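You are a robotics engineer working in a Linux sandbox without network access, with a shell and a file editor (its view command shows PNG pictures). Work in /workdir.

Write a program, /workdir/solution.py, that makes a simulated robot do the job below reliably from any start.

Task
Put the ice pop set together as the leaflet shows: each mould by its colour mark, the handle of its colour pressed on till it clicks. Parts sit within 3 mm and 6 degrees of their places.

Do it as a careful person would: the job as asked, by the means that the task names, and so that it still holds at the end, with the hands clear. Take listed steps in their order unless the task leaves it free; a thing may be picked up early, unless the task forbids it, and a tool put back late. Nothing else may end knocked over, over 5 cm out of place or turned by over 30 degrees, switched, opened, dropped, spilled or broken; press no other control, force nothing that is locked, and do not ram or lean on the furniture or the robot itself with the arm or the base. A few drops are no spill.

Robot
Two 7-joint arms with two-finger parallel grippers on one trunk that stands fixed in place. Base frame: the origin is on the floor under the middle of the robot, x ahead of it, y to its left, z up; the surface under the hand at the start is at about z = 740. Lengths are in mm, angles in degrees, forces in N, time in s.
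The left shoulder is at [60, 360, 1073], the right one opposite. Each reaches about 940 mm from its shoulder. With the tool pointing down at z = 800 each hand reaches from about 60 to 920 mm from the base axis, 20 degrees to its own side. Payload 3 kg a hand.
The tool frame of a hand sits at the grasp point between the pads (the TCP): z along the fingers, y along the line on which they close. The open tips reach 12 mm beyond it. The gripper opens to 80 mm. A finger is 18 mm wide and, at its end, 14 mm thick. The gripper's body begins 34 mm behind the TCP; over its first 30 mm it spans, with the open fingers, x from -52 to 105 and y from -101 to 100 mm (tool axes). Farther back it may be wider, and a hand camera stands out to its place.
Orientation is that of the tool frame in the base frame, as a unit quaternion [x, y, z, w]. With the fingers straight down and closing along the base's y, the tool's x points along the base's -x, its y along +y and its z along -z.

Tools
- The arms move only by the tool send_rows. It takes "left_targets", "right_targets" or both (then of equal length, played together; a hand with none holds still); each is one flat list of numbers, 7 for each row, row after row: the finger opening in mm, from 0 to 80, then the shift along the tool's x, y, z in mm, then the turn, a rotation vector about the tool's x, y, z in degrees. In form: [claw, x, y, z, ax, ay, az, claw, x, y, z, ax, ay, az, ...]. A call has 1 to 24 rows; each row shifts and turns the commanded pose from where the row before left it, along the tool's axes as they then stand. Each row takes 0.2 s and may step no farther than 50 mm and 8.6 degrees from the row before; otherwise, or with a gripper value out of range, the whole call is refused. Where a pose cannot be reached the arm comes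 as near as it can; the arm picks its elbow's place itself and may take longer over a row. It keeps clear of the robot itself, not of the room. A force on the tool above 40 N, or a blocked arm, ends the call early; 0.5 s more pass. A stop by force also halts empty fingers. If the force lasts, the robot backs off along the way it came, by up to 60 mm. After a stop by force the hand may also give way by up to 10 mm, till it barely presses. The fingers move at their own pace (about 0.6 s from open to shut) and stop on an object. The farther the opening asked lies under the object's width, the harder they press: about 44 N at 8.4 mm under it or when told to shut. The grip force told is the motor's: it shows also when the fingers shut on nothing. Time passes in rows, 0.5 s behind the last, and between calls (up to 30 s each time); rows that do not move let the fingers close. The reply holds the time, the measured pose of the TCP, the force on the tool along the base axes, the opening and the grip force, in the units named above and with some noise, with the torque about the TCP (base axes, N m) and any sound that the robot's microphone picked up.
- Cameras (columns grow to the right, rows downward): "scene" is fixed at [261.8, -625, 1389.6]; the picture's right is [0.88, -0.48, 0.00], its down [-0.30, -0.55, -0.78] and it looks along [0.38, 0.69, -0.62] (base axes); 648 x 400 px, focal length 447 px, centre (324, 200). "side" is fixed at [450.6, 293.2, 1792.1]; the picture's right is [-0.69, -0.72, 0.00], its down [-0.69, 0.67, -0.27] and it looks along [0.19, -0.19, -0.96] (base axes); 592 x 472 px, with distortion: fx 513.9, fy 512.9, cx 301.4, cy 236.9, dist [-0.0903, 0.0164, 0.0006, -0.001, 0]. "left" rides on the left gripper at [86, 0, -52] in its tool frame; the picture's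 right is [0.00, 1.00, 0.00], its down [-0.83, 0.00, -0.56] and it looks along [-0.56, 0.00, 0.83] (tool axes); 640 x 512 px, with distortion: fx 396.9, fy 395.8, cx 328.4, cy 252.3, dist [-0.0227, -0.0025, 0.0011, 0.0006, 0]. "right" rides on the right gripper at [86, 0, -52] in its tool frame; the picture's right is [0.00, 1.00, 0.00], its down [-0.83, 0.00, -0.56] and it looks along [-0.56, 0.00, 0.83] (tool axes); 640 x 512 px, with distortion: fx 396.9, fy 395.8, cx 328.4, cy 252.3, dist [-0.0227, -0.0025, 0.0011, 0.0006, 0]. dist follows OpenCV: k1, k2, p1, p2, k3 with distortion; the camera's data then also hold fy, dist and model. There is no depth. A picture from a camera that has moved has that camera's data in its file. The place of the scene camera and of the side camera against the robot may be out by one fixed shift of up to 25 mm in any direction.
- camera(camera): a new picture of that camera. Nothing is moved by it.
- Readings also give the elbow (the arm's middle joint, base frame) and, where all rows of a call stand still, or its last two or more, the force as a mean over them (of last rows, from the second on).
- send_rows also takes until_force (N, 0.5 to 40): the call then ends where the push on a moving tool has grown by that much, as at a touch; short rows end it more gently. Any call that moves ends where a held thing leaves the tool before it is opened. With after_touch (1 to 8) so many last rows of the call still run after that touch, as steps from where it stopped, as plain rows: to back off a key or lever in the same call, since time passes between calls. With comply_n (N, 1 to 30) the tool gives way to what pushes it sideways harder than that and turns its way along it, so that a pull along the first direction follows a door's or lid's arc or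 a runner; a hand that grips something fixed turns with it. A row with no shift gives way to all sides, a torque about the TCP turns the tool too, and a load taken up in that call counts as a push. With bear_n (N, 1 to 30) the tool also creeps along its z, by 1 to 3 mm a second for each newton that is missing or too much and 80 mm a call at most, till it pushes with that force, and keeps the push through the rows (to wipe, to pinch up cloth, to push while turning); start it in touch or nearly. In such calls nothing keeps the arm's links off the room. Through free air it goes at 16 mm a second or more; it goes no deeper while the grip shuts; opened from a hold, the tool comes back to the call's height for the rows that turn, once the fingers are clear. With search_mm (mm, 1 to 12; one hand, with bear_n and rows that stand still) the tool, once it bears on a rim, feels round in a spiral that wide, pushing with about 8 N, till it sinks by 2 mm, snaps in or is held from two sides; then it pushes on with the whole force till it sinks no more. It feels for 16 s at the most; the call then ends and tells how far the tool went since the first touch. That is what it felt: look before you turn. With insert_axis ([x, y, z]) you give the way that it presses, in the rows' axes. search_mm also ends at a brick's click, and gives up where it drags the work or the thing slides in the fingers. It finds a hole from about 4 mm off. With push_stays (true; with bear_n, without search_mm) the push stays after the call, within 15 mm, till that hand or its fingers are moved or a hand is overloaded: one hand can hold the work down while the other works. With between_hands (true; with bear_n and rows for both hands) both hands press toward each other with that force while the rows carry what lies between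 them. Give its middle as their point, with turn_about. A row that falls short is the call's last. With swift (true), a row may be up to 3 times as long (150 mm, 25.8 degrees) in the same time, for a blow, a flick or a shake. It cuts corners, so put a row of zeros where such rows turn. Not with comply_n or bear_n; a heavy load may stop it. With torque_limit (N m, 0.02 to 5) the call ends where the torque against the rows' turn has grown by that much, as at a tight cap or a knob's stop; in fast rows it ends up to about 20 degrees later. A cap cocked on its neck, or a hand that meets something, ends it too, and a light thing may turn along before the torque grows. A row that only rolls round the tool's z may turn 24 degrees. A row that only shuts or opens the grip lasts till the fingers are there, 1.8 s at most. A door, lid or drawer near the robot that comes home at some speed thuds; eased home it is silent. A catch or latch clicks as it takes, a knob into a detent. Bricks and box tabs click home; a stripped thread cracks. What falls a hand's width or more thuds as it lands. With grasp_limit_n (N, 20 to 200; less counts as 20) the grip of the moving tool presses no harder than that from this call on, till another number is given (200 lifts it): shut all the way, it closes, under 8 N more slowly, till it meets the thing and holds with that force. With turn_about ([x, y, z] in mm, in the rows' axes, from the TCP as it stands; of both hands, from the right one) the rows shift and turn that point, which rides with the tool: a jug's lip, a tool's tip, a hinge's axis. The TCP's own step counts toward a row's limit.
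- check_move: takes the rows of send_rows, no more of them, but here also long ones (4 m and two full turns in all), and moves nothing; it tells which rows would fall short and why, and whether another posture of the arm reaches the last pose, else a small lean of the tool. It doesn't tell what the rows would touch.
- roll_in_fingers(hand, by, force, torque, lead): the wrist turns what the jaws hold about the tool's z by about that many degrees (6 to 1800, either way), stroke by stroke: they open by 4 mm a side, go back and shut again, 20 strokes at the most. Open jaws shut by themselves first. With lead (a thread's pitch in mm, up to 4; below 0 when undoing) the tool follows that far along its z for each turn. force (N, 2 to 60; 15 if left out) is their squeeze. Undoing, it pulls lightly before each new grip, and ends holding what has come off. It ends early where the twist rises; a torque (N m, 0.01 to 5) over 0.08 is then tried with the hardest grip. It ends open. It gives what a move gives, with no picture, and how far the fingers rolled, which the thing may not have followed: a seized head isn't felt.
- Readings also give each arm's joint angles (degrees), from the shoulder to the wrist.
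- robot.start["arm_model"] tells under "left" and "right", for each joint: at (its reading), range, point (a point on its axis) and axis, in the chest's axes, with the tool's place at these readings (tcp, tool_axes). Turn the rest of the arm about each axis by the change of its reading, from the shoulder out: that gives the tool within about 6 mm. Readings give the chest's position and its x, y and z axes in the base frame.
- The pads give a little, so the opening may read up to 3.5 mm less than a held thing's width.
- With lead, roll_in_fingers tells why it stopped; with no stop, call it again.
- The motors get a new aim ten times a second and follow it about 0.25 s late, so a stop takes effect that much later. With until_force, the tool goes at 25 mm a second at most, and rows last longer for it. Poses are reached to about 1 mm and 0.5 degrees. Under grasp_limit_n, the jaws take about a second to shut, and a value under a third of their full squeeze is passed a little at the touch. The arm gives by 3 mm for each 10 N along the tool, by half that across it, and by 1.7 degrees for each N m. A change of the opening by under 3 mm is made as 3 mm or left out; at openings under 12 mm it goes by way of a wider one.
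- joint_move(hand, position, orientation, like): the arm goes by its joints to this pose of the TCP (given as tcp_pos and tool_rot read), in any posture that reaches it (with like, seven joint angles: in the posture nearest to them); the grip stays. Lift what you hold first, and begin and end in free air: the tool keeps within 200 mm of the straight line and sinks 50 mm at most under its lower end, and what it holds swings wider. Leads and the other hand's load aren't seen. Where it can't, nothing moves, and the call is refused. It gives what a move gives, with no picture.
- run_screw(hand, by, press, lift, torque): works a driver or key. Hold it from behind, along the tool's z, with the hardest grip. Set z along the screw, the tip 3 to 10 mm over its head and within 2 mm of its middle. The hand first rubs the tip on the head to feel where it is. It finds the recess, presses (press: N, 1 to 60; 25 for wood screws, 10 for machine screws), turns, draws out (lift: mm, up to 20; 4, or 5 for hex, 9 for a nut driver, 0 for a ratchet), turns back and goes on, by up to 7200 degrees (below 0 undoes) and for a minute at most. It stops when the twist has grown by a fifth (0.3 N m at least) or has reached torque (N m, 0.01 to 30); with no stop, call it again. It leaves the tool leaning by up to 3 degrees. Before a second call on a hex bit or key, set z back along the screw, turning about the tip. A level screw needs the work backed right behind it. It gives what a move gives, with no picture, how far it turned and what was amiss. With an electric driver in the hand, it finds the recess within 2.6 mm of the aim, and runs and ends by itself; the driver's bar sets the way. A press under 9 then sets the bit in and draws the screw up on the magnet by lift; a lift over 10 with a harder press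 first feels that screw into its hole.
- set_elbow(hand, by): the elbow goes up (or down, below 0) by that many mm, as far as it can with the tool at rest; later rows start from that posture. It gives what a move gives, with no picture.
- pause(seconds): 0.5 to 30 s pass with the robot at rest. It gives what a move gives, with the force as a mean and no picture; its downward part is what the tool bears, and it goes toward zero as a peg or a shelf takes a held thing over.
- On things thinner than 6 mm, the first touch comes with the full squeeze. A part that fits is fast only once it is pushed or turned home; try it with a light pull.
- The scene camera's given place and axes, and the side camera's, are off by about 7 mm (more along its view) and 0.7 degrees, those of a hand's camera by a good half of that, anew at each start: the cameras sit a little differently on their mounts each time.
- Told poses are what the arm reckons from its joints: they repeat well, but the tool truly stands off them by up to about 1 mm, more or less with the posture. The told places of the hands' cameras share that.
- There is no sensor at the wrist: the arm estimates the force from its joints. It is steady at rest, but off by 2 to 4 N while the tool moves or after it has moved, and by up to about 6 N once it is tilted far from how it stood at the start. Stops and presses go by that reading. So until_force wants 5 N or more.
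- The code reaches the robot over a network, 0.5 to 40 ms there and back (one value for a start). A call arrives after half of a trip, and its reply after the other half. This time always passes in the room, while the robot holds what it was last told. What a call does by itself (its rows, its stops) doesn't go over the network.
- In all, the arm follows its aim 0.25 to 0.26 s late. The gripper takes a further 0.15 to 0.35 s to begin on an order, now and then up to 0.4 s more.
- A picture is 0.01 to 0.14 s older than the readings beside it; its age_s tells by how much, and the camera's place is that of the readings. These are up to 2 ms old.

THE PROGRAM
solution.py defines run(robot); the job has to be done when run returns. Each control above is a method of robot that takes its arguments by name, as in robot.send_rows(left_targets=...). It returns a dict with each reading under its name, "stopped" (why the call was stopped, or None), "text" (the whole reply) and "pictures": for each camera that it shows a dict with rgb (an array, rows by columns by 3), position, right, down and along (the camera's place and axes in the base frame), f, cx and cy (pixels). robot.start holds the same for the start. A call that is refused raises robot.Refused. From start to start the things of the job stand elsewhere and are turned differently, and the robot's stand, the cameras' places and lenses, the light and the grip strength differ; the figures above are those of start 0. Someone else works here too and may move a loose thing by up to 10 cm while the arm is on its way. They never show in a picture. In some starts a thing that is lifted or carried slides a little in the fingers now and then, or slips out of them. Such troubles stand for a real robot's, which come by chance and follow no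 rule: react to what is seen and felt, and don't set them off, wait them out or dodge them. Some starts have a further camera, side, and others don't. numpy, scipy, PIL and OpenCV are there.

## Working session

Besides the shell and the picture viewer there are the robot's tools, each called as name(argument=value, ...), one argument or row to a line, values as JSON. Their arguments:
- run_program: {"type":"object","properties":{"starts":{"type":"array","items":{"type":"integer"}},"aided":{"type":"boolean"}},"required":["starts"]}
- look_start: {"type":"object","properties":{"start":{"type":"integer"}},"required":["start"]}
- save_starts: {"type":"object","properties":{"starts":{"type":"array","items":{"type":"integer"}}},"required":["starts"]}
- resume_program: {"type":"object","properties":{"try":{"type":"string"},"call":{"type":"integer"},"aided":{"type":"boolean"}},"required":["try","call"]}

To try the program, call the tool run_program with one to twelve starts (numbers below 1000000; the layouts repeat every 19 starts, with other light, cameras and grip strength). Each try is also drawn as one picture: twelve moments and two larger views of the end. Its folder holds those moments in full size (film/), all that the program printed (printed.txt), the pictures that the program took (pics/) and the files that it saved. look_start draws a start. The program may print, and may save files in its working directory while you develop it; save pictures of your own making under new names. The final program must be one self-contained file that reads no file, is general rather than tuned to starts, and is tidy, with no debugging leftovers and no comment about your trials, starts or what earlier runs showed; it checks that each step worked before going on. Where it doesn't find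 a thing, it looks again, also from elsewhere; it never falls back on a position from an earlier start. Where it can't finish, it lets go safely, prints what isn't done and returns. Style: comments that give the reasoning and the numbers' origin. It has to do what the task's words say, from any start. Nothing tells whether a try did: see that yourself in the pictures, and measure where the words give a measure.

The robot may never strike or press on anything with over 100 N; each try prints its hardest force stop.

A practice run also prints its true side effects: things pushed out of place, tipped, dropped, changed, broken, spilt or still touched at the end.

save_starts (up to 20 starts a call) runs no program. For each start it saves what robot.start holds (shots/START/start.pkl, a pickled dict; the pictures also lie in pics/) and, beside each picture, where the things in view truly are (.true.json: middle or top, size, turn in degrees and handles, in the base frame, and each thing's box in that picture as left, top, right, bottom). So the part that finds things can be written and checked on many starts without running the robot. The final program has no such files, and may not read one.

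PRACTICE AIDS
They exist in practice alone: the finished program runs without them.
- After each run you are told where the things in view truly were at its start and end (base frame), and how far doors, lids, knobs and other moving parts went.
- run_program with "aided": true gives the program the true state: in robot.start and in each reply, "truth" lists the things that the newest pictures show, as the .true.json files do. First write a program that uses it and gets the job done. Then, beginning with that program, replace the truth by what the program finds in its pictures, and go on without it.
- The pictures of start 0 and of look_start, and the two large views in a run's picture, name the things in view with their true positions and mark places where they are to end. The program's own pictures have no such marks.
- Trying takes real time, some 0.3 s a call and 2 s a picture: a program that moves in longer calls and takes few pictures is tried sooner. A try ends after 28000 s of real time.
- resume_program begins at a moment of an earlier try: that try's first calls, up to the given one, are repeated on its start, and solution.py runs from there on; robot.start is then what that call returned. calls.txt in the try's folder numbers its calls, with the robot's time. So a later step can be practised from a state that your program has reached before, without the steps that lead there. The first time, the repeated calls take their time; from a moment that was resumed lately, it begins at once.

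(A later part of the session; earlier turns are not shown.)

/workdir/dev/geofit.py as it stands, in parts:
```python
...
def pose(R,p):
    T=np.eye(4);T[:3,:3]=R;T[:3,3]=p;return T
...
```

View /workdir/my/a.png

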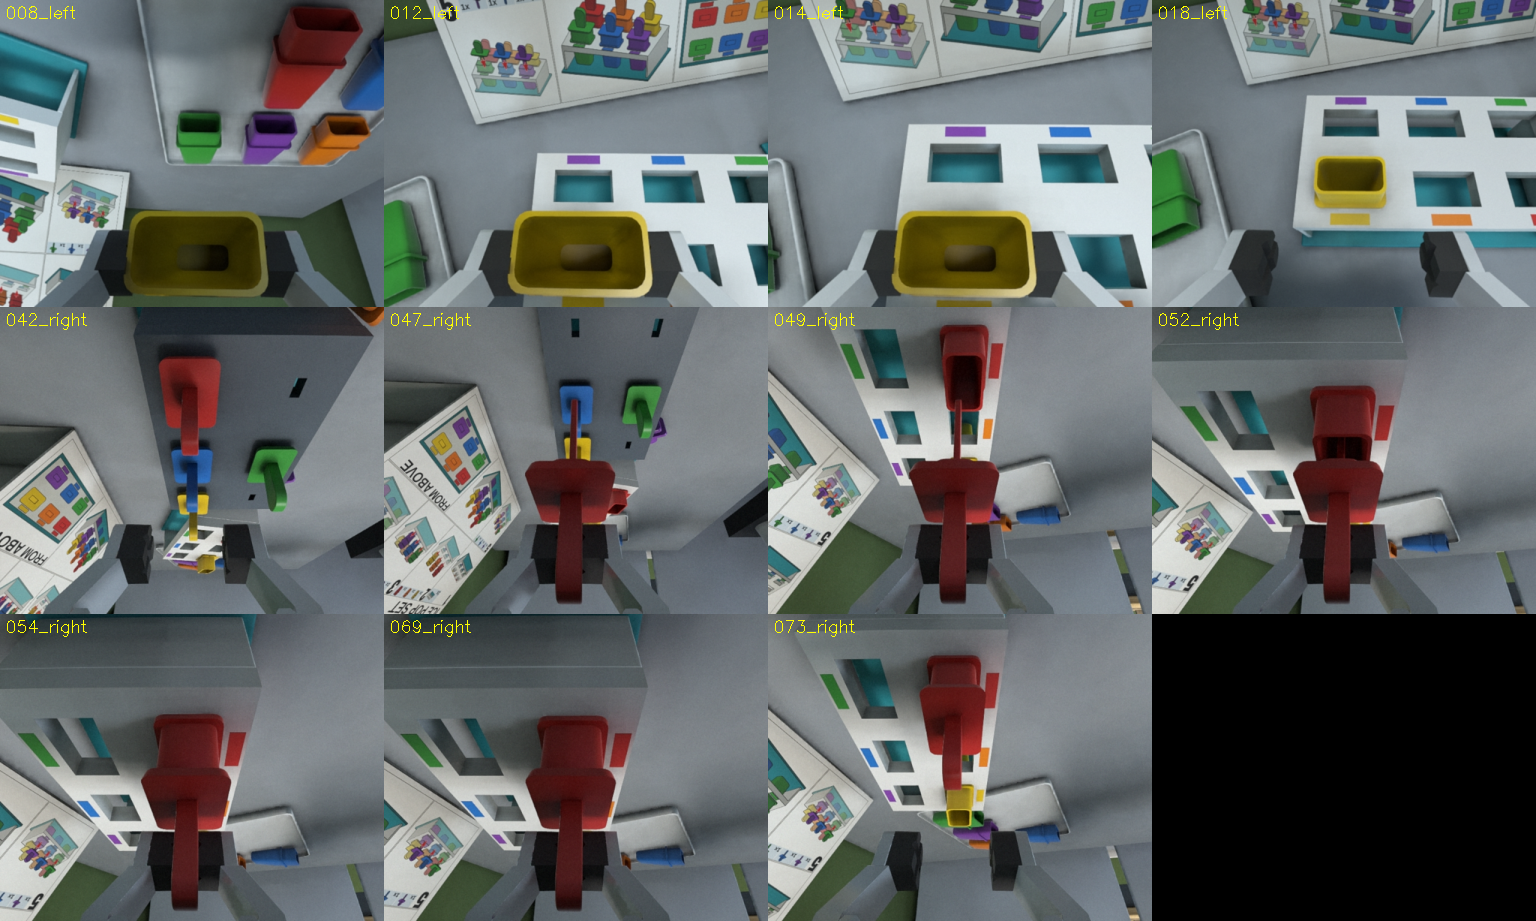

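```bash
cd /workdir; mkdir -p src; cat > src/a_geometry.py <<'EOF'
"""Put the ice pop set together: six moulds into the stand, then a handle clicked onto each.

The program keeps a model of the table. Parts are found by fitting their outlines to the colour
patches in the hand cameras' pictures; grasps, hand-overs and paths are checked against the model
before the arms move; and each step is checked by sight, by the jaws' opening or by sound.

Lengths are in mm, angles in degrees, forces in N. A pose is a 4 x 4 matrix. A box is the 4 x 4
matrix that maps the cube [-1, 1]^3 onto it, so `pose @ box` moves it.
"""
import itertools

import cv2
import numpy as np
from scipy import ndimage
from scipy.optimize import least_squares, linear_sum_assignment
from scipy.spatial.transform import Rotation

inv = np.linalg.inv
norm = np.linalg.norm


# ---------------------------------------------------------------------------------------------
# Geometry
# ---------------------------------------------------------------------------------------------

def twist(six):
    """Pose(s) from a shift and a rotation vector."""
    six = np.asarray(six, float)
    out = np.tile(np.eye(4), six.shape[:-1] + (1, 1))
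    turned = Rotation.from_rotvec(six[..., 3:].reshape(-1, 3), degrees=True).as_matrix()
    out[..., :3, :3] = turned.reshape(six.shape[:-1] + (3, 3))
    out[..., :3, 3] = six[..., :3]
    return out


def untwist(pose):
    """Shift and rotation vector of pose(s)."""
    vector = Rotation.from_matrix(pose[..., :3, :3].reshape(-1, 3, 3)).as_rotvec(degrees=True)
    return np.concatenate([pose[..., :3, 3], vector.reshape(pose.shape[:-2] + (3,))], -1)


def shift(x=0., y=0., z=0.):
    return twist([x, y, z, 0, 0, 0])


def turn(x=0., y=0., z=0.):
    return twist([0, 0, 0, x, y, z])


def frame(axes, origin):
    """Pose from three axes that are at right angles but for rounding."""
    out = shift(*origin)
    out[:3, :3] = Rotation.from_matrix(np.transpose(axes)).as_matrix()
    return out


def flat(x, y, yaw):
    """Pose of something that stands on the table."""
    return twist([x, y, TABLE, 0, 0, yaw])


def moved(pose, points):
    return points @ np.swapaxes(pose[..., :3, :3], -1, -2) + pose[..., None, :3, 3]


def unit(vector):
    return vector / np.maximum(norm(vector, axis=-1, keepdims=True), 1e-9)


def apart(a, b):
    """Distance and angle between two poses."""
    six = untwist(inv(a) @ b)
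    return norm(six[..., :3], axis=-1), norm(six[..., 3:], axis=-1)


def box(x0, x1, y0, y1, z0, z1):
    out = np.diag([abs(x1 - x0) / 2, abs(y1 - y0) / 2, abs(z1 - z0) / 2, 1])
    out[:3, 3] = (x0 + x1) / 2, (y0 + y1) / 2, (z0 + z1) / 2
    return out


def slab(width, depth, z0, z1):
    return box(-width / 2, width / 2, -depth / 2, depth / 2, z0, z1)


def clearance(groups, others, far=25.):
    """Least gap between each group of boxes (groups x boxes x 4 x 4) and the other boxes.

    Below zero it is the depth of the overlap; gaps over `far` count as `far`. The gap of two boxes
    is the widest one along their 15 separating axes, which never overstates the true distance.
    """
    out = np.full(len(groups), float(far))
    if not len(others) or not len(groups):
        return out
    half = norm(others[:, :3, :3], axis=1)
    axes = others[:, :3, :3] / half[:, None]
    offsets = np.einsum('bij,bi->bj', axes, others[:, :3, 3])
    for first in range(0, len(groups), 400):
        chunk = groups[first:first + 400]
        local = np.tensordot(chunk[..., :3, 3], axes, ([2], [1])) - offsets
        rough = norm(np.maximum(np.abs(local) - half, 0), axis=-1)
        group, own, other = np.nonzero(rough - norm(chunk[..., :3, :3], axis=(2, 3))[..., None] < far)
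        a, b = chunk[group, own], others[other]
        a_axes, b_axes = unit(np.swapaxes(a[:, :3, :3], 1, 2)), np.swapaxes(axes[other], 1, 2)
        crossed = np.cross(a_axes[:, :, None], b_axes[:, None]).reshape(-1, 9, 3)
        crossed = np.where(norm(crossed, axis=-1, keepdims=True) > 1e-4, unit(crossed), a_axes[:, :1])
        tests = np.concatenate([a_axes, b_axes, crossed], 1)
        gaps = (np.abs(tests @ (a[:, :3, 3:] - b[:, :3, 3:]))[..., 0]
                - np.abs(tests @ a[:, :3, :3]).sum(-1) - np.abs(tests @ b[:, :3, :3]).sum(-1))
        np.minimum.at(out, first + group, gaps.max(1))
    return out


def first_hit(origin, rays, boxes):
    """Where each ray from `origin` first meets a box, in multiples of the ray (inf: nowhere)."""
    out = np.full(len(rays), np.inf)
    for back in inv(boxes) if len(boxes) else []:
        start = back[:3, :3] @ origin + back[:3, 3]
        steps = back[:3, :3] @ rays.T + 1e-12
        low, high = (-1 - start[:, None]) / steps, (1 - start[:, None]) / steps
        enter, leave = np.minimum(low, high).max(0), np.maximum(low, high).min(0)
        out = np.where((enter < leave) & (enter > 0), np.minimum(out, enter), out)
    return out

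EOF
cat > src/b_shapes.py <<'EOF'

# ---------------------------------------------------------------------------------------------
# The set and the gripper. All sizes were measured in close pictures of the hand cameras.
# ---------------------------------------------------------------------------------------------

TABLE = 740.
# The leaflet's steps 2 and 3 put the moulds in in this order, and 4 and 5 the handles.
COLOURS = ('yellow', 'orange', 'red', 'purple', 'blue', 'green')
# Lowest and highest hue and least saturation, with the grey table taken as white. Blue needs
# more saturation than the rest because the drainer's grey is bluish.
HUES = {'red': (-16, 13, .27), 'orange': (13, 37, .25), 'yellow': (37, 66, .27), 'green': (92, 145, .22),
        'teal': (168, 198, .35), 'blue': (201, 230, .42), 'purple': (255, 315, .2)}

STAND_HEIGHT = 70.
HOLES = np.array([[x, y, STAND_HEIGHT] for y in (29, -29) for x in (-72, 0, 72)])
MARKS = np.array([[x, y, STAND_HEIGHT] for y in (52, -52) for x in (-72, 0, 72)])
MARK_SIZE = (28, 8)
# Stand and drainer are alike: a foot plate, two end walls and a top plate.
STAND = np.array([slab(236, 132, 0, 4), box(-112, -108, -58, 58, 0, 70), box(108, 112, -58, 58, 0, 70),
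                  slab(224, 116, 55, 70)])
DRAINER = np.array([slab(240, 150, 0, 4), box(-115, -111, -65, 65, 0, 66), box(111, 115, -65, 65, 0, 66),
                    slab(230, 130, 54, 66)])
SLOTS = np.array([[x, y, 66.] for y in (35, -35) for x in (-80, 0, 80)])
TRAY = np.array([slab(256, 256, 0, 14)])
TABLE_TOP = np.array([box(0, 1500, -1200, 1200, TABLE - 200, TABLE)])


def rounded(width, depth, radius, z):
    """Corners of a level rectangle with rounded corners."""
    angles = np.radians([quarter + step for quarter in (0, 90, 180, 270) for step in (0, 30, 60, 90)])
    centres = np.repeat([[1, 1], [-1, 1], [-1, -1], [1, -1]], 4, 0) * (np.array([width, depth]) / 2 - radius)
    return np.c_[centres + radius * np.c_[np.cos(angles), np.sin(angles)], np.full(16, z)]


def blade(thickness, *profile):
    """Corners of a flat piece from its widths at several heights."""
    return np.array([[x * width / 2, y * thickness / 2, z] for width, z in profile for x in (1, -1) for y in (1, -1)])


class Shape:
    """A kind of part. Its origin is its middle, z points up once it is in place, x is its wide side.

    pieces: convex pieces for the outline; boxes: the same, roughly; seat: height of its middle over
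    the stand's top when it is in place. Half a turn about z leaves both kinds as they are.
    """

    def __init__(self, name, pieces, boxes, seat):
        self.name, self.pieces, self.boxes, self.seat = name, pieces, np.array(boxes), seat
        # Points spread through the body, about 5 mm apart, for the coarse search.
        spread = []
        for body in self.boxes:
            counts = np.maximum(2, np.round(np.diag(body)[:3] / 3.)).astype(int)
            grid = np.array(list(itertools.product(*(np.linspace(-.9, .9, n) for n in counts))))
            spread.append(moved(body, grid[np.abs(grid).max(1) > .89]))
        spread = np.vstack(spread)
        chosen, distance = [0], np.inf
        while len(chosen) < 160:
            distance = np.minimum(distance, norm(spread - spread[chosen[-1]], axis=1))
            chosen.append(distance.argmax())
        self.points = spread[chosen]


# A tapered cup with a straight collar, and the flange that rests on the stand.
MOULD = Shape('mould',
              [np.vstack([rounded(36, 18, 2.7, -45), rounded(46, 26, 4.6, 4.5), rounded(46, 26, 4.6, 45)]),
               np.vstack([rounded(52, 32.4, 5, 17), rounded(52, 32.4, 5, 20)])],
              [slab(40, 21, -45, -22), slab(44, 25, -22, 0), slab(46, 26, 0, 45), slab(52, 32, 17, 20)], seat=-17.)
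# Stick, plug, cap and the tab to hold it by.
HANDLE = Shape('handle',
               [blade(3, (6, -53), (12, -47), (12, 4)),
                np.vstack([rounded(36.4, 17, 3, 3), rounded(41, 21.4, 5, 5.3), rounded(41, 21.4, 5, 10.2)]),
                np.vstack([rounded(54, 33.8, 5.3, 10), rounded(54, 33.8, 5.3, 13)]),
                blade(8, (18, 13), (24, 44.5), (19, 50), (9, 52.7))],
               [slab(12, 3, -53, 3), slab(41, 21, 3, 10), slab(53, 33, 10, 13), slab(23, 8, 13, 52)], seat=19.)

# The gripper in its tool frame: palm, wrist flange, the box on its back, the camera and its rod.
GRIPPER = np.array([box(-21, 21, -101, 101, -62, -34), box(-30, 30, -103, 103, -100, -62),
                    box(-53, -29, -17, 17, -87, -49), shift(93, 0, -68) @ turn(y=-34) @ slab(28, 27, -14, 14),
                    shift(56, 0, -87) @ turn(y=-22) @ slab(60, 12, -6, 6), box(-45, 45, -45, 45, -190, -100),
                    box(-32, 32, -104, 104, -160, -100)])
# One finger with its pad's face at y = 0: the tip, then the shank that slopes outwards.
FINGER = np.array([box(-9, 9, 0, 15, -8, 12), box(-10, 10, 3, 21, -16, -8), box(-10.5, 10.5, 6, 26, -35, -16)])
HAND_CAMERA = frame([[0, 1, 0], [-.827, 0, -.562], [-.562, 0, .827]], [86, 0, -52])


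def fingers(opening):
    one = shift(y=opening / 2) @ FINGER
    return np.concatenate([one, turn(z=180) @ one])


def gripper(opening):
    return np.concatenate([fingers(opening), GRIPPER])

EOF
cat > src/d_arm.py <<'EOF'

# ---------------------------------------------------------------------------------------------
# Arms
# ---------------------------------------------------------------------------------------------

class Kinematics:
    """One arm's joints, from the robot's own arm model."""

    # An easy posture with the elbow up and the tool down, and how much straying from it counts.
    EASY = np.array([10., 15, 0, 110, 0, 55, -10])
    STRAY = np.array([.7, .5, 1.1, .5, .8, .7, .35]) / 90

    def __init__(self, start, side):
        model = start['arm_model'][side]
        chest = frame(start['chest axes'], start['chest position'])
        self.at = np.array(model['at'])
        self.low, self.high = np.transpose(model['range'])
        self.points = moved(chest, np.array(model['point']))
        self.axes = unit(np.array(model['axis']) @ chest[:3, :3].T)
        self.tool = chest @ frame(model['tool_axes'], model['tcp'])
        self.crosses = np.cross(np.eye(3), self.axes[:, None])
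        # Boxes round the upper arm, the forearm, the housing at its end and the wrist, each with
        # the number of the joint that carries it. The housing stands out along the sixth axis.
        shoulder, elbow, wrist = self.points[[1, 3, 5]]
        upper = frame([np.cross(self.axes[3], self.axes[2]), self.axes[3], self.axes[2]], shoulder)
        upper_length = (inv(upper) @ np.r_[elbow, 1])[2]
        along = self.axes[4] * np.sign(self.axes[4] @ (wrist - elbow))
        fore = frame([np.cross(self.axes[5], along), self.axes[5], along], wrist)
        out = unit(np.cross(self.axes[5], self.tool[:3, 2]))
        out *= np.sign(out @ (self.points[6] - wrist))
        last = frame([out, np.cross(self.tool[:3, 2], out), self.tool[:3, 2]], wrist)
        self.bodies = np.array([upper @ box(-70, 70, -70, 70, 0, upper_length), shift(*elbow) @ slab(150, 150, -75, 75),
                                fore @ box(-60, 60, -60, 60, -384, -150), fore @ box(-55, 55, -55, 125, -230, 55),
                                last @ box(-50, 135, -55, 55, -80, 55)])
        self.carriers = [2, 2, 4, 4, 5]

    def links(self, joints):
        """How each link has moved from the model's posture (postures x 7 x 4 x 4)."""
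        angle = np.radians(joints - self.at)[..., None, None]
        turned = np.eye(3) + np.sin(angle) * self.crosses + (1 - np.cos(angle)) * (self.crosses @ self.crosses)
        out = np.zeros(joints.shape + (4, 4))
        out[..., :3, :3], out[..., 3, 3] = turned, 1
        out[..., :3, 3] = self.points - (turned @ self.points[..., None])[..., 0]
        for joint in range(1, 7):
            out[:, joint] = out[:, joint - 1] @ out[:, joint]
        return out

    def tools(self, joints):
        return self.links(joints)[:, 6] @ self.tool

    def boxes(self, joints, load):
        """Boxes of the arm in each posture, followed by those of `load` (given in the tool frame)."""
        links = self.links(joints)
        return np.concatenate([links[:, self.carriers] @ self.bodies, links[:, 6:] @ self.tool @ load], 1)

    def strain(self, joints):
        """How awkward each posture is: far from the easy one, near a stop or nearly stretched out."""
        room = np.minimum(joints - self.low, self.high - joints)
        return ((((joints - self.EASY) * self.STRAY) ** 2).sum(-1) + (np.maximum(0, 1 - room / 25) ** 2).sum(-1) * 2
                + np.maximum(0, 1 - (joints[..., 3] - 35) / 25) ** 2)

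    def solve(self, targets, seeds, ease=.25, rounds=36):
        """Postures for the targets by damped least squares, and whether each got there."""
        # 8 degrees are kept from every stop, and the elbow stays 12 short of straight (at 27).
        low, high = self.low + 8, self.high - 8
        low[3] = 39
        joints = np.clip(seeds, low, high)
        for count in range(rounds + 1):
            links = self.links(joints)
            tools = links[:, 6] @ self.tool
            # A degree of turn counts like 3.5 mm of shift: the tool is about 200 mm from the wrist.
            error = np.c_[targets[:, :3, 3] - tools[:, :3, 3], untwist(targets @ inv(tools))[:, 3:] * 3.5]
            if count == rounds:
                return joints, norm(error, axis=1) < 1.5
            axes = (links[..., :3, :3] @ self.axes[..., None])[..., 0]
            points = (links[..., :3, :3] @ self.points[..., None])[..., 0] + links[..., :3, 3]
            rates = np.concatenate([np.cross(axes, tools[:, None, :3, 3] - points) * np.pi / 180, axes * 3.5], -1)
            # The spare joint eases the posture, except in the last rounds.
            wish = ((self.EASY - joints) * (self.STRAY * 90) ** 2 + 2 * np.maximum(0, low + 17 - joints)
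                    - 2 * np.maximum(0, joints - high + 17)) * (ease if count < rounds - 6 else 0)
            for _ in range(2):
                rest = error - (wish[:, None] @ rates)[:, 0]
                gain = np.linalg.solve(np.swapaxes(rates, 1, 2) @ rates + .1 * np.eye(6), rest[..., None])
                step = wish + (rates @ gain)[..., 0]
                stuck = ((joints <= low) & (step < 0)) | ((joints >= high) & (step > 0))
                if not stuck.any():
                    break
                rates, wish = rates * ~stuck[..., None], wish * ~stuck
            step /= np.maximum(1, np.abs(step).max(1, keepdims=True) / 25)
            joints = np.clip(joints + step, low, high)

    def postures(self, targets, near):
        """Several postures for each target (targets x 6 x 7) and their strain (inf: not reached)."""
        seeds = np.array([near] + [self.EASY + [0, 0, 0, 0, bend, 0, roll] for bend, roll in
                                   ((0, 70), (0, -130), (90, -110), (-90, 60), (130, 20))])
        joints, reached = self.solve(np.repeat(targets, len(seeds), 0), np.tile(seeds, (len(targets), 1)))
        strain = np.where(reached, self.strain(joints), np.inf)
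        return joints.reshape(-1, len(seeds), 7), strain.reshape(-1, len(seeds))

EOF
cat > dev/tk.py <<'EOF'
import pickle,time,glob,json
src=''.join(open(f).read() for f in ['src/a_geometry.py','src/b_shapes.py','src/d_arm.py']);exec(src)
np.set_printoptions(suppress=True,precision=1,linewidth=160)
st=pickle.load(open('shots/0/start.pkl','rb'));K={s:Kinematics(st,s) for s in('left','right')}
print(K['left'].tools(np.array([[78.2,25.2,-66.1,136.0,96.4,76.7,-141.0],[94.9,72.9,-62.7,105.3,163.7,17.5,85.2]]))[:,:3,3],'expect 520 104 928; 644 13 841')
rng=np.random.default_rng(0);q=K['left'].EASY+rng.normal(size=(500,7))*[25,20,25,20,60,35,70];q=np.clip(q,K['left'].low+10,K['left'].high-10);q[:,3]=q[:,3].clip(42)
T=K['left'].tools(q);t=time.time();J,S=K['left'].postures(T,K['left'].at);print(time.time()-t,np.isfinite(S).mean(0),np.isfinite(S).any(1).mean(),(S.min(1)<=K['left'].strain(q)+.05).mean())
# overlay
ims=[]
for s in (1,3,4,5):
    st=pickle.load(open(f'shots/{s}/start.pkl','rb'));p=st['pictures']['scene'];im=p['rgb'][...,::-1].copy();C=inv(frame([p['right'],p['down'],p['along']],p['position']))
    for side in K:
        k=Kinematics(st,side);B=k.boxes(np.array([st[side+'_joint angles']]),gripper(80))[0]
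        c=np.array(list(itertools.product((-1,1),repeat=3)),float)
        for b in B:
            P=moved(C@b,c)
            if P[:,2].min()<30: continue
            uv=P[:,:2]/P[:,2:]*p['f']+[p['cx'],p['cy']]
            cv2.polylines(im,[cv2.convexHull(uv.astype(np.int32))],True,(0,0,255),1)
    ims.append(cv2.resize(im,(648,400)))
cv2.imwrite('my/a.png',np.vstack([np.hstack(ims[:2]),np.hstack(ims[2:])]))
EOF
python3 dev/tk.py
```

```text
[[520.6 104.3 927.7]
 [644.   12.4 841.1]] expect 520 104 928; 644 13 841
0.5197293758392334 [1.  0.9 0.8 0.8 0.9 0.7] 1.0 0.996
```

View /workdir/my/a.png

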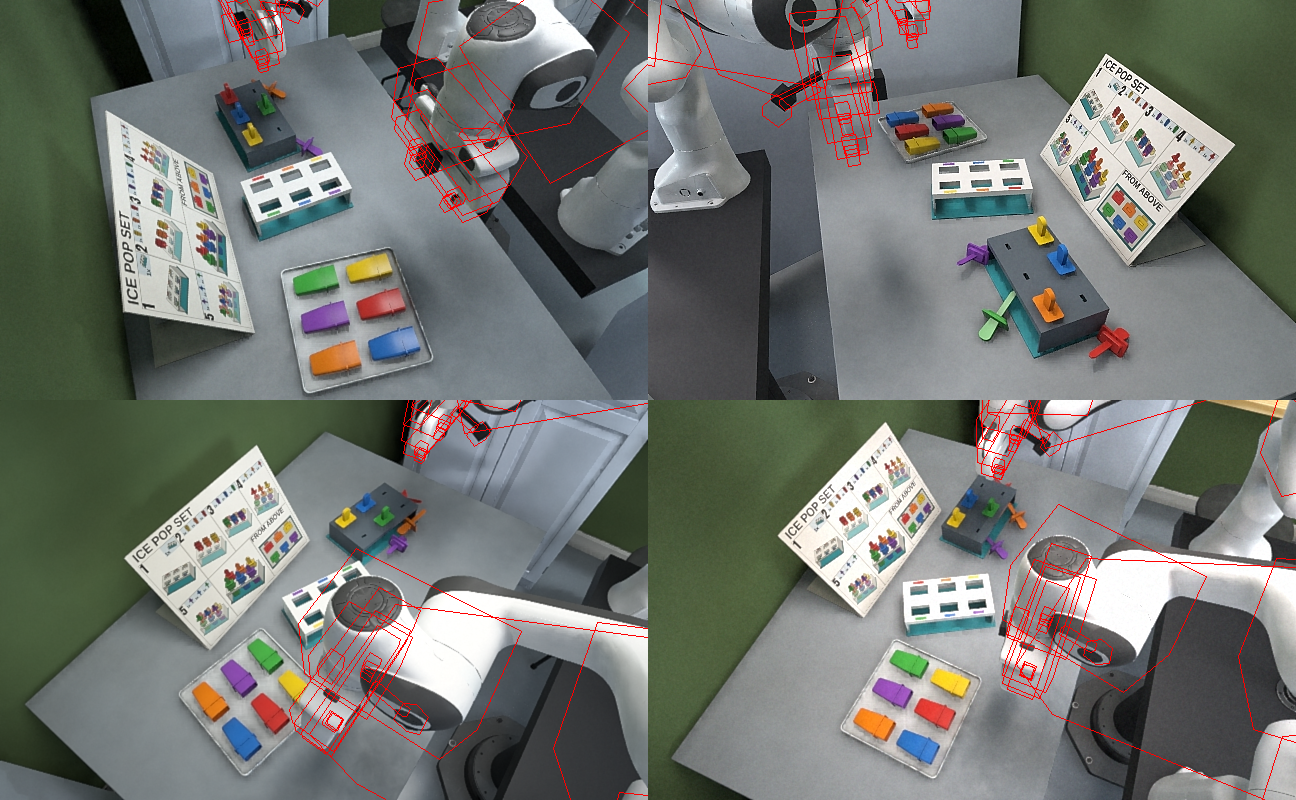

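```bash
cd /workdir; sed -i 's/box(-55, 55, -55, 125, -230, 55)/box(-55, 55, -120, 120, -200, 55)/; s/ The housing stands out along the sixth axis\.//' src/d_arm.py
cat > src/e_hand.py <<'EOF'

class Trouble(Exception):
    """A step did not work as planned; the job looks again and tries anew."""


class Dropped(Trouble):
    """A part has left the fingers."""


class Hand:
    """One arm with its gripper: readings, moves, and what it holds."""

    def __init__(self, robot, readings, world, side):
        self.robot, self.readings, self.world, self.side = robot, readings, world, side
        self.arm = Kinematics(robot.start, side)
        self.other = None
        self.aim = self.pose          # the commanded pose, from which the next rows start
        self.order = 80.              # the opening last asked for
        self.part = None
        self.grasp = None             # pose of the tool in the frame of the held part

    pose = property(lambda self: frame(Rotation.from_quat(self.read('tool_rot')).as_matrix().T, self.read('tcp_pos')))
    joints = property(lambda self: self.read('joint angles'))
    opening = property(lambda self: float(self.read('gripper_width')))
    force = property(lambda self: self.read('contact_force'))

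    def read(self, name):
        return np.array(self.readings[f'{self.side}_{name}'], float)

    def call(self, control, **arguments):
        reply = getattr(self.robot, control)(**arguments)
        self.readings.update(reply)
        return reply

    def load(self):
        """Boxes of the gripper and of what it holds, in the tool frame."""
        own = gripper(self.opening)
        return np.concatenate([own, inv(self.grasp) @ self.part.shape.boxes]) if self.part else own

    def boxes(self):
        return self.arm.boxes(self.joints[None], self.load())[0]

    def surroundings(self):
        return np.concatenate([self.world.boxes(), self.other.boxes()])

    def check_hold(self):
        """Jaws that have shut to under 1.5 mm hold nothing: the thinnest piece, the stick, is 3 mm."""
        if self.part and self.opening < 1.5:
            part, self.part = self.part, None
            part.forget(near=self.pose[:3, 3])
            raise Dropped(f'the {part} slipped out of the {self.side} hand')

    def rows(self, target, step):
        """Rows along the straight line from the commanded pose to the target."""
        six = untwist(inv(self.aim) @ target)
        count = int(max(1, np.ceil(norm(six[:3]) / step), np.ceil(norm(six[3:]) / 7)))
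        spin = six[3:] / count
        return [[self.order, *(six[:3] / count) @ turn(*spin * k)[:3, :3], *spin] for k in range(count)]

    def send(self, rows, control='send_rows', **options):
        return self.call(control, **{self.side + '_targets': [float(v) for row in rows for v in row]}, **options)

    def still(self, count):
        return [[self.order, 0, 0, 0, 0, 0, 0]] * count

    def line(self, target, step=20., **options):
        """Go straight to the target and come to rest. Returns the reply; it tells of a stop."""
        rows = self.rows(target, step) + self.still(0 if options else 2)
        for first in range(0, len(rows), 24):
            reply = self.send(rows[first:first + 24], **options)
            if reply['stopped']:
                break
        self.aim = self.pose if reply['stopped'] else target
        if reply['stopped'] and self.part:
            self.send(self.still(3))
        self.check_hold()
        return reply

    def reaches(self, target):
        """Whether the robot itself finds the straight line to the target in reach."""
        return 'fall short' not in self.send(self.rows(target, 100)[:24], 'check_move')['text']

    def jaws(self, opening):
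        self.order = float(opening)
        self.send(self.still(1))

    def route_is_clear(self, route, load, around, margin):
        for start, end in zip(route, route[1:]):
            count = int(np.abs(end - start).max() / 1.5) + 2
            if clearance(self.arm.boxes(np.linspace(start, end, count), load), around, margin).min() < margin:
                return False
        return True

    def route(self, goal):
        """Postures that lead to the goal posture without touching anything, or None."""
        start, load, around = self.joints, self.load(), self.surroundings()
        ends = np.array([start, goal])
        # Keep 20 mm clear, or nearly as much as there is room at the two ends.
        margin = min(20., clearance(self.arm.boxes(ends, load), around).min() - 1.5)
        tools = self.arm.tools(ends)
        away = np.array([-40, 60 if self.side == 'left' else -60, 0])
        asides = []
        for posture, tool in zip(ends, tools):
            targets = np.array([shift(z=50) @ tool, shift(z=120) @ tool, shift(z=220) @ tool, tool @ shift(z=-70),
                                shift(z=100) @ tool @ shift(z=-70), shift(*away + [0, 0, 120]) @ tool,
                                shift(*away * 2 + [0, 0, 200]) @ tool])
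            found, reached = self.arm.solve(targets, np.tile(posture, (len(targets), 1)), ease=0)
            asides.append([[]] + [[one] for one in found[reached]
                                  if self.route_is_clear([posture, one], load, around, margin)])
        high = np.array([[-10, -15, 0, 125, 0, 70, 0], [-35, -10, 0, 120, 0, 70, 0]], float)
        high[:, 6] = (start[6] + goal[6]) / 2
        routes = [[start] + first + middle + last + [goal] for middle in [[]] + [[one] for one in high]
                  for first in asides[0] for last in asides[1]]
        routes.sort(key=lambda route: np.abs(np.diff(route, axis=0)).max(1).sum() + 5 * len(route))
        return next((route[1:] for route in routes if self.route_is_clear(route, load, around, margin)), None)

    def options(self, targets, load=None, around=None):
        """The best free posture for each target and its cost (inf: there is none)."""
        joints, cost = self.arm.postures(targets, self.joints)
        cost = cost + np.abs(joints - self.joints).max(-1) / 200
        reached = np.isfinite(cost)
        boxes = self.arm.boxes(joints[reached], self.load() if load is None else load)
        around = self.surroundings() if around is None else around
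        links = len(self.arm.bodies)
        free = (clearance(boxes[:, :links], around) > 8) & (clearance(boxes[:, links:], around, 5) > 0)
        cost[reached] += np.where(free, 0, np.inf)
        best = cost.argmin(1)
        return joints[np.arange(len(best)), best], cost.min(1)

    def travel(self, target, posture=None):
        """Go through free air to the target pose."""
        if posture is None:
            (posture,), (cost,) = self.options(target[None])
            if not np.isfinite(cost):
                raise Trouble(f'the {self.side} arm has no free posture for its next pose')
        route = self.route(posture)
        if route is None:
            raise Trouble(f'the {self.side} arm has no free way')
        # Short legs keep the robot's own path close to the one that was checked.
        stops = []
        for start, end in zip([self.joints] + route, route):
            stops.extend(np.linspace(start, end, int(np.abs(end - start).max() / 60) + 2)[1:])
        for stop, tool in zip(stops, [*self.arm.tools(np.array(stops))[:-1], target]):
            try:
                reply = self.call('joint_move', hand=self.side, position=tool[:3, 3].tolist(), like=stop.tolist(),
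                                  orientation=Rotation.from_matrix(tool[:3, :3]).as_quat().tolist())
            except self.robot.Refused as refusal:
                raise Trouble(f'the {self.side} arm refused a move: {refusal}')
            self.aim = self.pose if reply['stopped'] else tool
            if reply['stopped']:
                self.send(self.still(3))
                self.check_hold()
                raise Trouble(f'the {self.side} arm was stopped: {reply["stopped"]}')
            self.check_hold()
        self.send(self.still(2))
        self.check_hold()

EOF
cat > dev/collect.py <<'EOF'
import pickle,time
LOG=open('log.txt','w')
def log(*a): print(*a,file=LOG,flush=True)
class W:
    def boxes(s): return s.b
def run(robot):
    np.set_printoptions(suppress=True,precision=1,linewidth=200)
    rd=dict(robot.start);w=W();w.b=np.array([box(480,900,-600,650,500,860),box(850,1100,-250,330,500,1010)])
    H={s:Hand(robot,rd,w,s) for s in('left','right')};H['left'].other=H['right'];H['right'].other=H['left']
    truth={t['name']:t for t in robot.start['truth']};V=[]
    def pic(h,tag):
        o=robot.camera(camera=h.side);truth.update({t['name']:t for t in o['truth']})
        V.append(dict(pic=o['pictures'][h.side],cam=h.side,tag=tag,read={k:v for k,v in rd.items() if k not in('pictures','truth')}))
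    def look(h,pt,dists,used,tag,want=None,tilt=25):
        R=np.array([turn(z=y)@turn(y=180)@turn(y=p)@turn(x=r) for y in range(-120,121,20) for p in(-20,0,17,34) for r in(-25,0,25)])
        C=R@HAND_CAMERA;T=[]
        for d in dists:
            t=R.copy();t[:,:3,3]=pt-C[:,:3,3]-(C[:,:3,:3]@unit(np.array([0,-.12,1])))*d;T.append(t)
        T=np.concatenate(T);J,c=h.options(T);C=T@HAND_CAMERA;dirs=unit(pt-C[:,:3,3])
        off=np.degrees(np.arccos(-dirs[:,2]));c=c*.3+np.maximum(0,off-tilt)/8
        if want is not None: c=c+np.degrees(np.arccos((dirs@unit(np.array(want,float))).clip(-1,1)))/8
        for u in used: c=c+np.maximum(0,100-apart(u,T)[1])/25
        k=c.argmin();t0=rd['clock'];t1=time.time();h.travel(T[k],J[k]);used.append(T[k])
        log(h.side,tag,'dir',dirs[k]*10,'err',untwist(inv(T[k])@h.pose),'dq',h.joints-J[k],'q',J[k],'t',round(rd['clock']-t0,1),round(time.time()-t1,1));pic(h,tag)
    for side,pts in(('left',[[670,390,760]]),('right',[[690,-230,790]])):
        h=H[side];used=[]
        look(h,np.array(pts[0],float),[360],[],'top',want=[.2,0,-1])
        if side=='right':
            d=np.array(truth['handle drainer']['centre']) if 'handle drainer' in truth else np.array([690,-230,775.])
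            look(h,d+[-60,0,0],[280],[],'front',want=[.75,0,-.66],tilt=60)
            look(h,d+[0,-100,0],[260],[],'end',want=[.15,.6,-.8],tilt=60)
        look(h,np.array([680,70,810.]),[380],used,'stand',want=[.4,-.2 if side=='left' else .3,-1],tilt=35)
        s=np.array(truth['ice pop stand']['centre'])+[0,0,35]
        for k in range(2): look(h,s,[270,320],used,'cal',tilt=38)
        h.travel(shift(450,400 if side=='left' else -400,1050)@turn(y=180))
    for v in V: v['pic']['rgb']=cv2.imencode('.png',v['pic']['rgb'])[1]
    pickle.dump(dict(views=V,truth=truth,start={k:v for k,v in robot.start.items() if k!='pictures'}),open('survey.pkl','wb'))
EOF
cat src/a_geometry.py src/b_shapes.py src/d_arm.py src/e_hand.py dev/collect.py > solution.py
```

```text
(no output)
```

run_program(
  starts=[1],
  aided=true,
)

```text
start 1: the program ran to its end; ended at 45 s after 38 calls; force stops 0; side effects: none; picture: runs/005_start1/film.png
truly, at the start (base frame, mm): ice pop stand middle [666.0, 49.0, 775.0], turned -179.0 degrees; red ice pop mould middle [605.0, 358.0, 758.0], turned -99.0 degrees; orange ice pop mould middle [730.0, 419.0, 758.0], turned -99.0 degrees; yellow ice pop mould middle [592.0, 279.0, 758.0], turned -99.0 degrees; green ice pop mould middle [705.0, 261.0, 758.0], turned -99.0 degrees; blue ice pop mould middle [617.0, 437.0, 758.0], turned -99.0 degrees; purple ice pop mould middle [717.0, 340.0, 758.0], turned -99.0 degrees; red ice pop handle middle [727.0, -285.0, 803.0], turned -85.0 degrees; orange ice pop handle middle [608.0, -336.0, 762.0], turned -129.0 degrees; yellow ice pop handle middle [713.0, -126.0, 803.0], turned -85.0 degrees; green ice pop handle middle [650.0, -212.0, 803.0], turned -85.0 degrees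; blue ice pop handle middle [720.0, -205.0, 803.0], turned -85.0 degrees; purple ice pop handle middle [590.0, -101.0, 759.0], turned -139.0 degrees; handle drainer middle [685.0, -208.0, 773.0], turned -85.0 degrees; mould tray middle [661.0, 349.0, 747.0], turned -99.0 degrees; pop leaflet middle [938.0, 95.0, 873.0], turned -93.0 degrees
truly, at the end (base frame, mm): ice pop stand middle [666.0, 49.0, 775.0], turned -179.0 degrees; red ice pop mould middle [605.0, 358.0, 758.0], turned -99.0 degrees; orange ice pop mould middle [730.0, 419.0, 758.0], turned -99.0 degrees; yellow ice pop mould middle [592.0, 279.0, 758.0], turned -99.0 degrees; green ice pop mould middle [705.0, 261.0, 758.0], turned -99.0 degrees; blue ice pop mould middle [617.0, 437.0, 758.0], turned -99.0 degrees; purple ice pop mould middle [717.0, 340.0, 758.0], turned -99.0 degrees; red ice pop handle middle [727.0, -285.0, 803.0], turned -85.0 degrees; orange ice pop handle middle [608.0, -336.0, 762.0], turned -129.0 degrees; yellow ice pop handle middle [713.0, -126.0, 803.0], turned -85.0 degrees; green ice pop handle middle [650.0, -212.0, 803.0], turned -85.0 degrees; blue ice pop handle middle [720.0, -205.0, 803.0], turned -85.0 degrees; purple ice pop handle middle [590.0, -101.0, 759.0], turned -139.0 degrees; mould tray middle [661.0, 349.0, 747.0], turned -99.0 degrees; handle drainer middle [685.0, -208.0, 773.0], turned -85.0 degrees
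```

```bash
cd /workdir; cat runs/005*/log.txt; cat runs/005*/calls.txt | tr '\n' ';' | cut -c1-900
```

```text
left top dir [ 1.8  0.  -9.8] err [-0.4 -0.1  0.3  0.1 -0.1  0.2] dq [-0.2 -0.1  0.3  0.   0.1 -0.2 -0.1] q [ 0.1 23.7 -3.3 88.3  0.4 85.1 -3.2] t 3.5 5.2
left stand dir [ 4.  -1.6 -9. ] err [-0.1  0.2  0.5  0.   0.2 -0.1] dq [-4.5  0.   4.4 -0.   0.3  0.1 -0.1] q [ 13.3  -1.    1.1 122.3  35.7  52.3  37.4] t 2.8 4.4
left cal dir [ 2.3 -4.  -8.9] err [-0.3 -0.  -0.4  0.   0.   0. ] dq [-0.1  0.   0.2 -0.2 -0.   0.1  0.1] q [ 21.5  21.4   4.3 100.6  -1.9  58.1 -33.5] t 4.5 6.2
left cal dir [ 3.6 -1.3 -9.2] err [-0.3  0.5 -0.1  0.1  0.3 -0.1] dq [ 1.8  0.1 -1.6 -0.1 -0.1  0.3  0.2] q [ 32.2   3.9   7.1 127.9 -59.9  41.6 -44. ] t 3.6 4.5
right top dir [ 1.8  0.  -9.8] err [-0.2 -0.2 -0.1  0.2 -0.2  0.1] dq [-1.9 -0.1  2.6  0.1 -1.4 -0.2  0.8] q [10.3 29.7  0.5 74.5  2.9 92.5 10.4] t 2.9 4.4
right front dir [ 7.4  0.  -6.8] err [-0.2  0.  -0.1  0.2  0.1  0.2] dq [ 2.1 -0.  -2.2 -0.2 -0.4  0.3  0.5] q [ 13.2  -3.9   3.8 151.5 -22.7  14.3  38. ] t 4.8 6.5
right end dir [ 1.1  5.8 -8. ] err [ 0.  -0.3  0.6  0.3  0.1 -0.1] dq [ 0.2 -0.1 -0.3  0.1 -0.1 -0.1 -0. ] q [ -8.5  36.8   1.7  83.8  16.1  78.6 -52.9] t 4.8 7.9
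right stand dir [ 3.5  3.  -8.9] err [-0.2 -0.2 -0.4 -0.1  0.1 -0.1] dq [-2.3  0.2  2.8 -0.1 -1.   0.2  0.4] q [29.2 20.5  5.8 87.2 -2.1 72.4 -4.7] t 3.2 4.8
right cal dir [ 2.9  2.5 -9.2] err [ 0.   0.2 -0.   0.   0.2 -0.1] dq [ 0.2  0.1 -0.3 -0.1  0.3  0.3 -0.3] q [ 16.5  10.9   7.2 119.3  56.7  39.6  48.9] t 3.5 5.7
right cal dir [ 3.6  1.3 -9.2] err [-0.4  0.2  0.4  0.2  0.1 -0. ] dq [-2.3  0.   2.5  0.1 -1.   0.3  0.5] q [ 42.6  14.6   5.6 113.2 -55.6  49.9 -43.3] t 5.4 8.2
1 2.5 s joint_move;2 3.5 s send_rows;3 3.5 s camera;4 5.4 s joint_move;5 6.3 s send_rows;6 6.4 s camera;7 8.4 s joint_move;8 9.9 s joint_move;9 10.8 s send_rows;10 10.9 s camera;11 13.4 s joint_move;12 14.4 s send_rows;13 14.4 s camera;14 16.5 s joint_move;15 17.4 s send_rows;16 19.4 s joint_move;17 20.3 s send_rows;18 20.3 s camera;19 22.4 s joint_move;20 24.2 s joint_move;21 25.1 s send_rows;22 25.1 s camera;23 27.2 s joint_move;24 29.0 s joint_move;25 29.9 s send_rows;26 29.9 s camera;27 32.2 s joint_move;28 33.1 s send_rows;29 33.1 s camera;30 35.6 s joint_move;31 36.6 s send_rows;32 36.6 s camera;33 39.0 s joint_move;34 41.1 s joint_move;35 42.0 s send_rows;36 42.0 s camera;37 44.1 s joint_move;38 45.0 s send_rows;
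```

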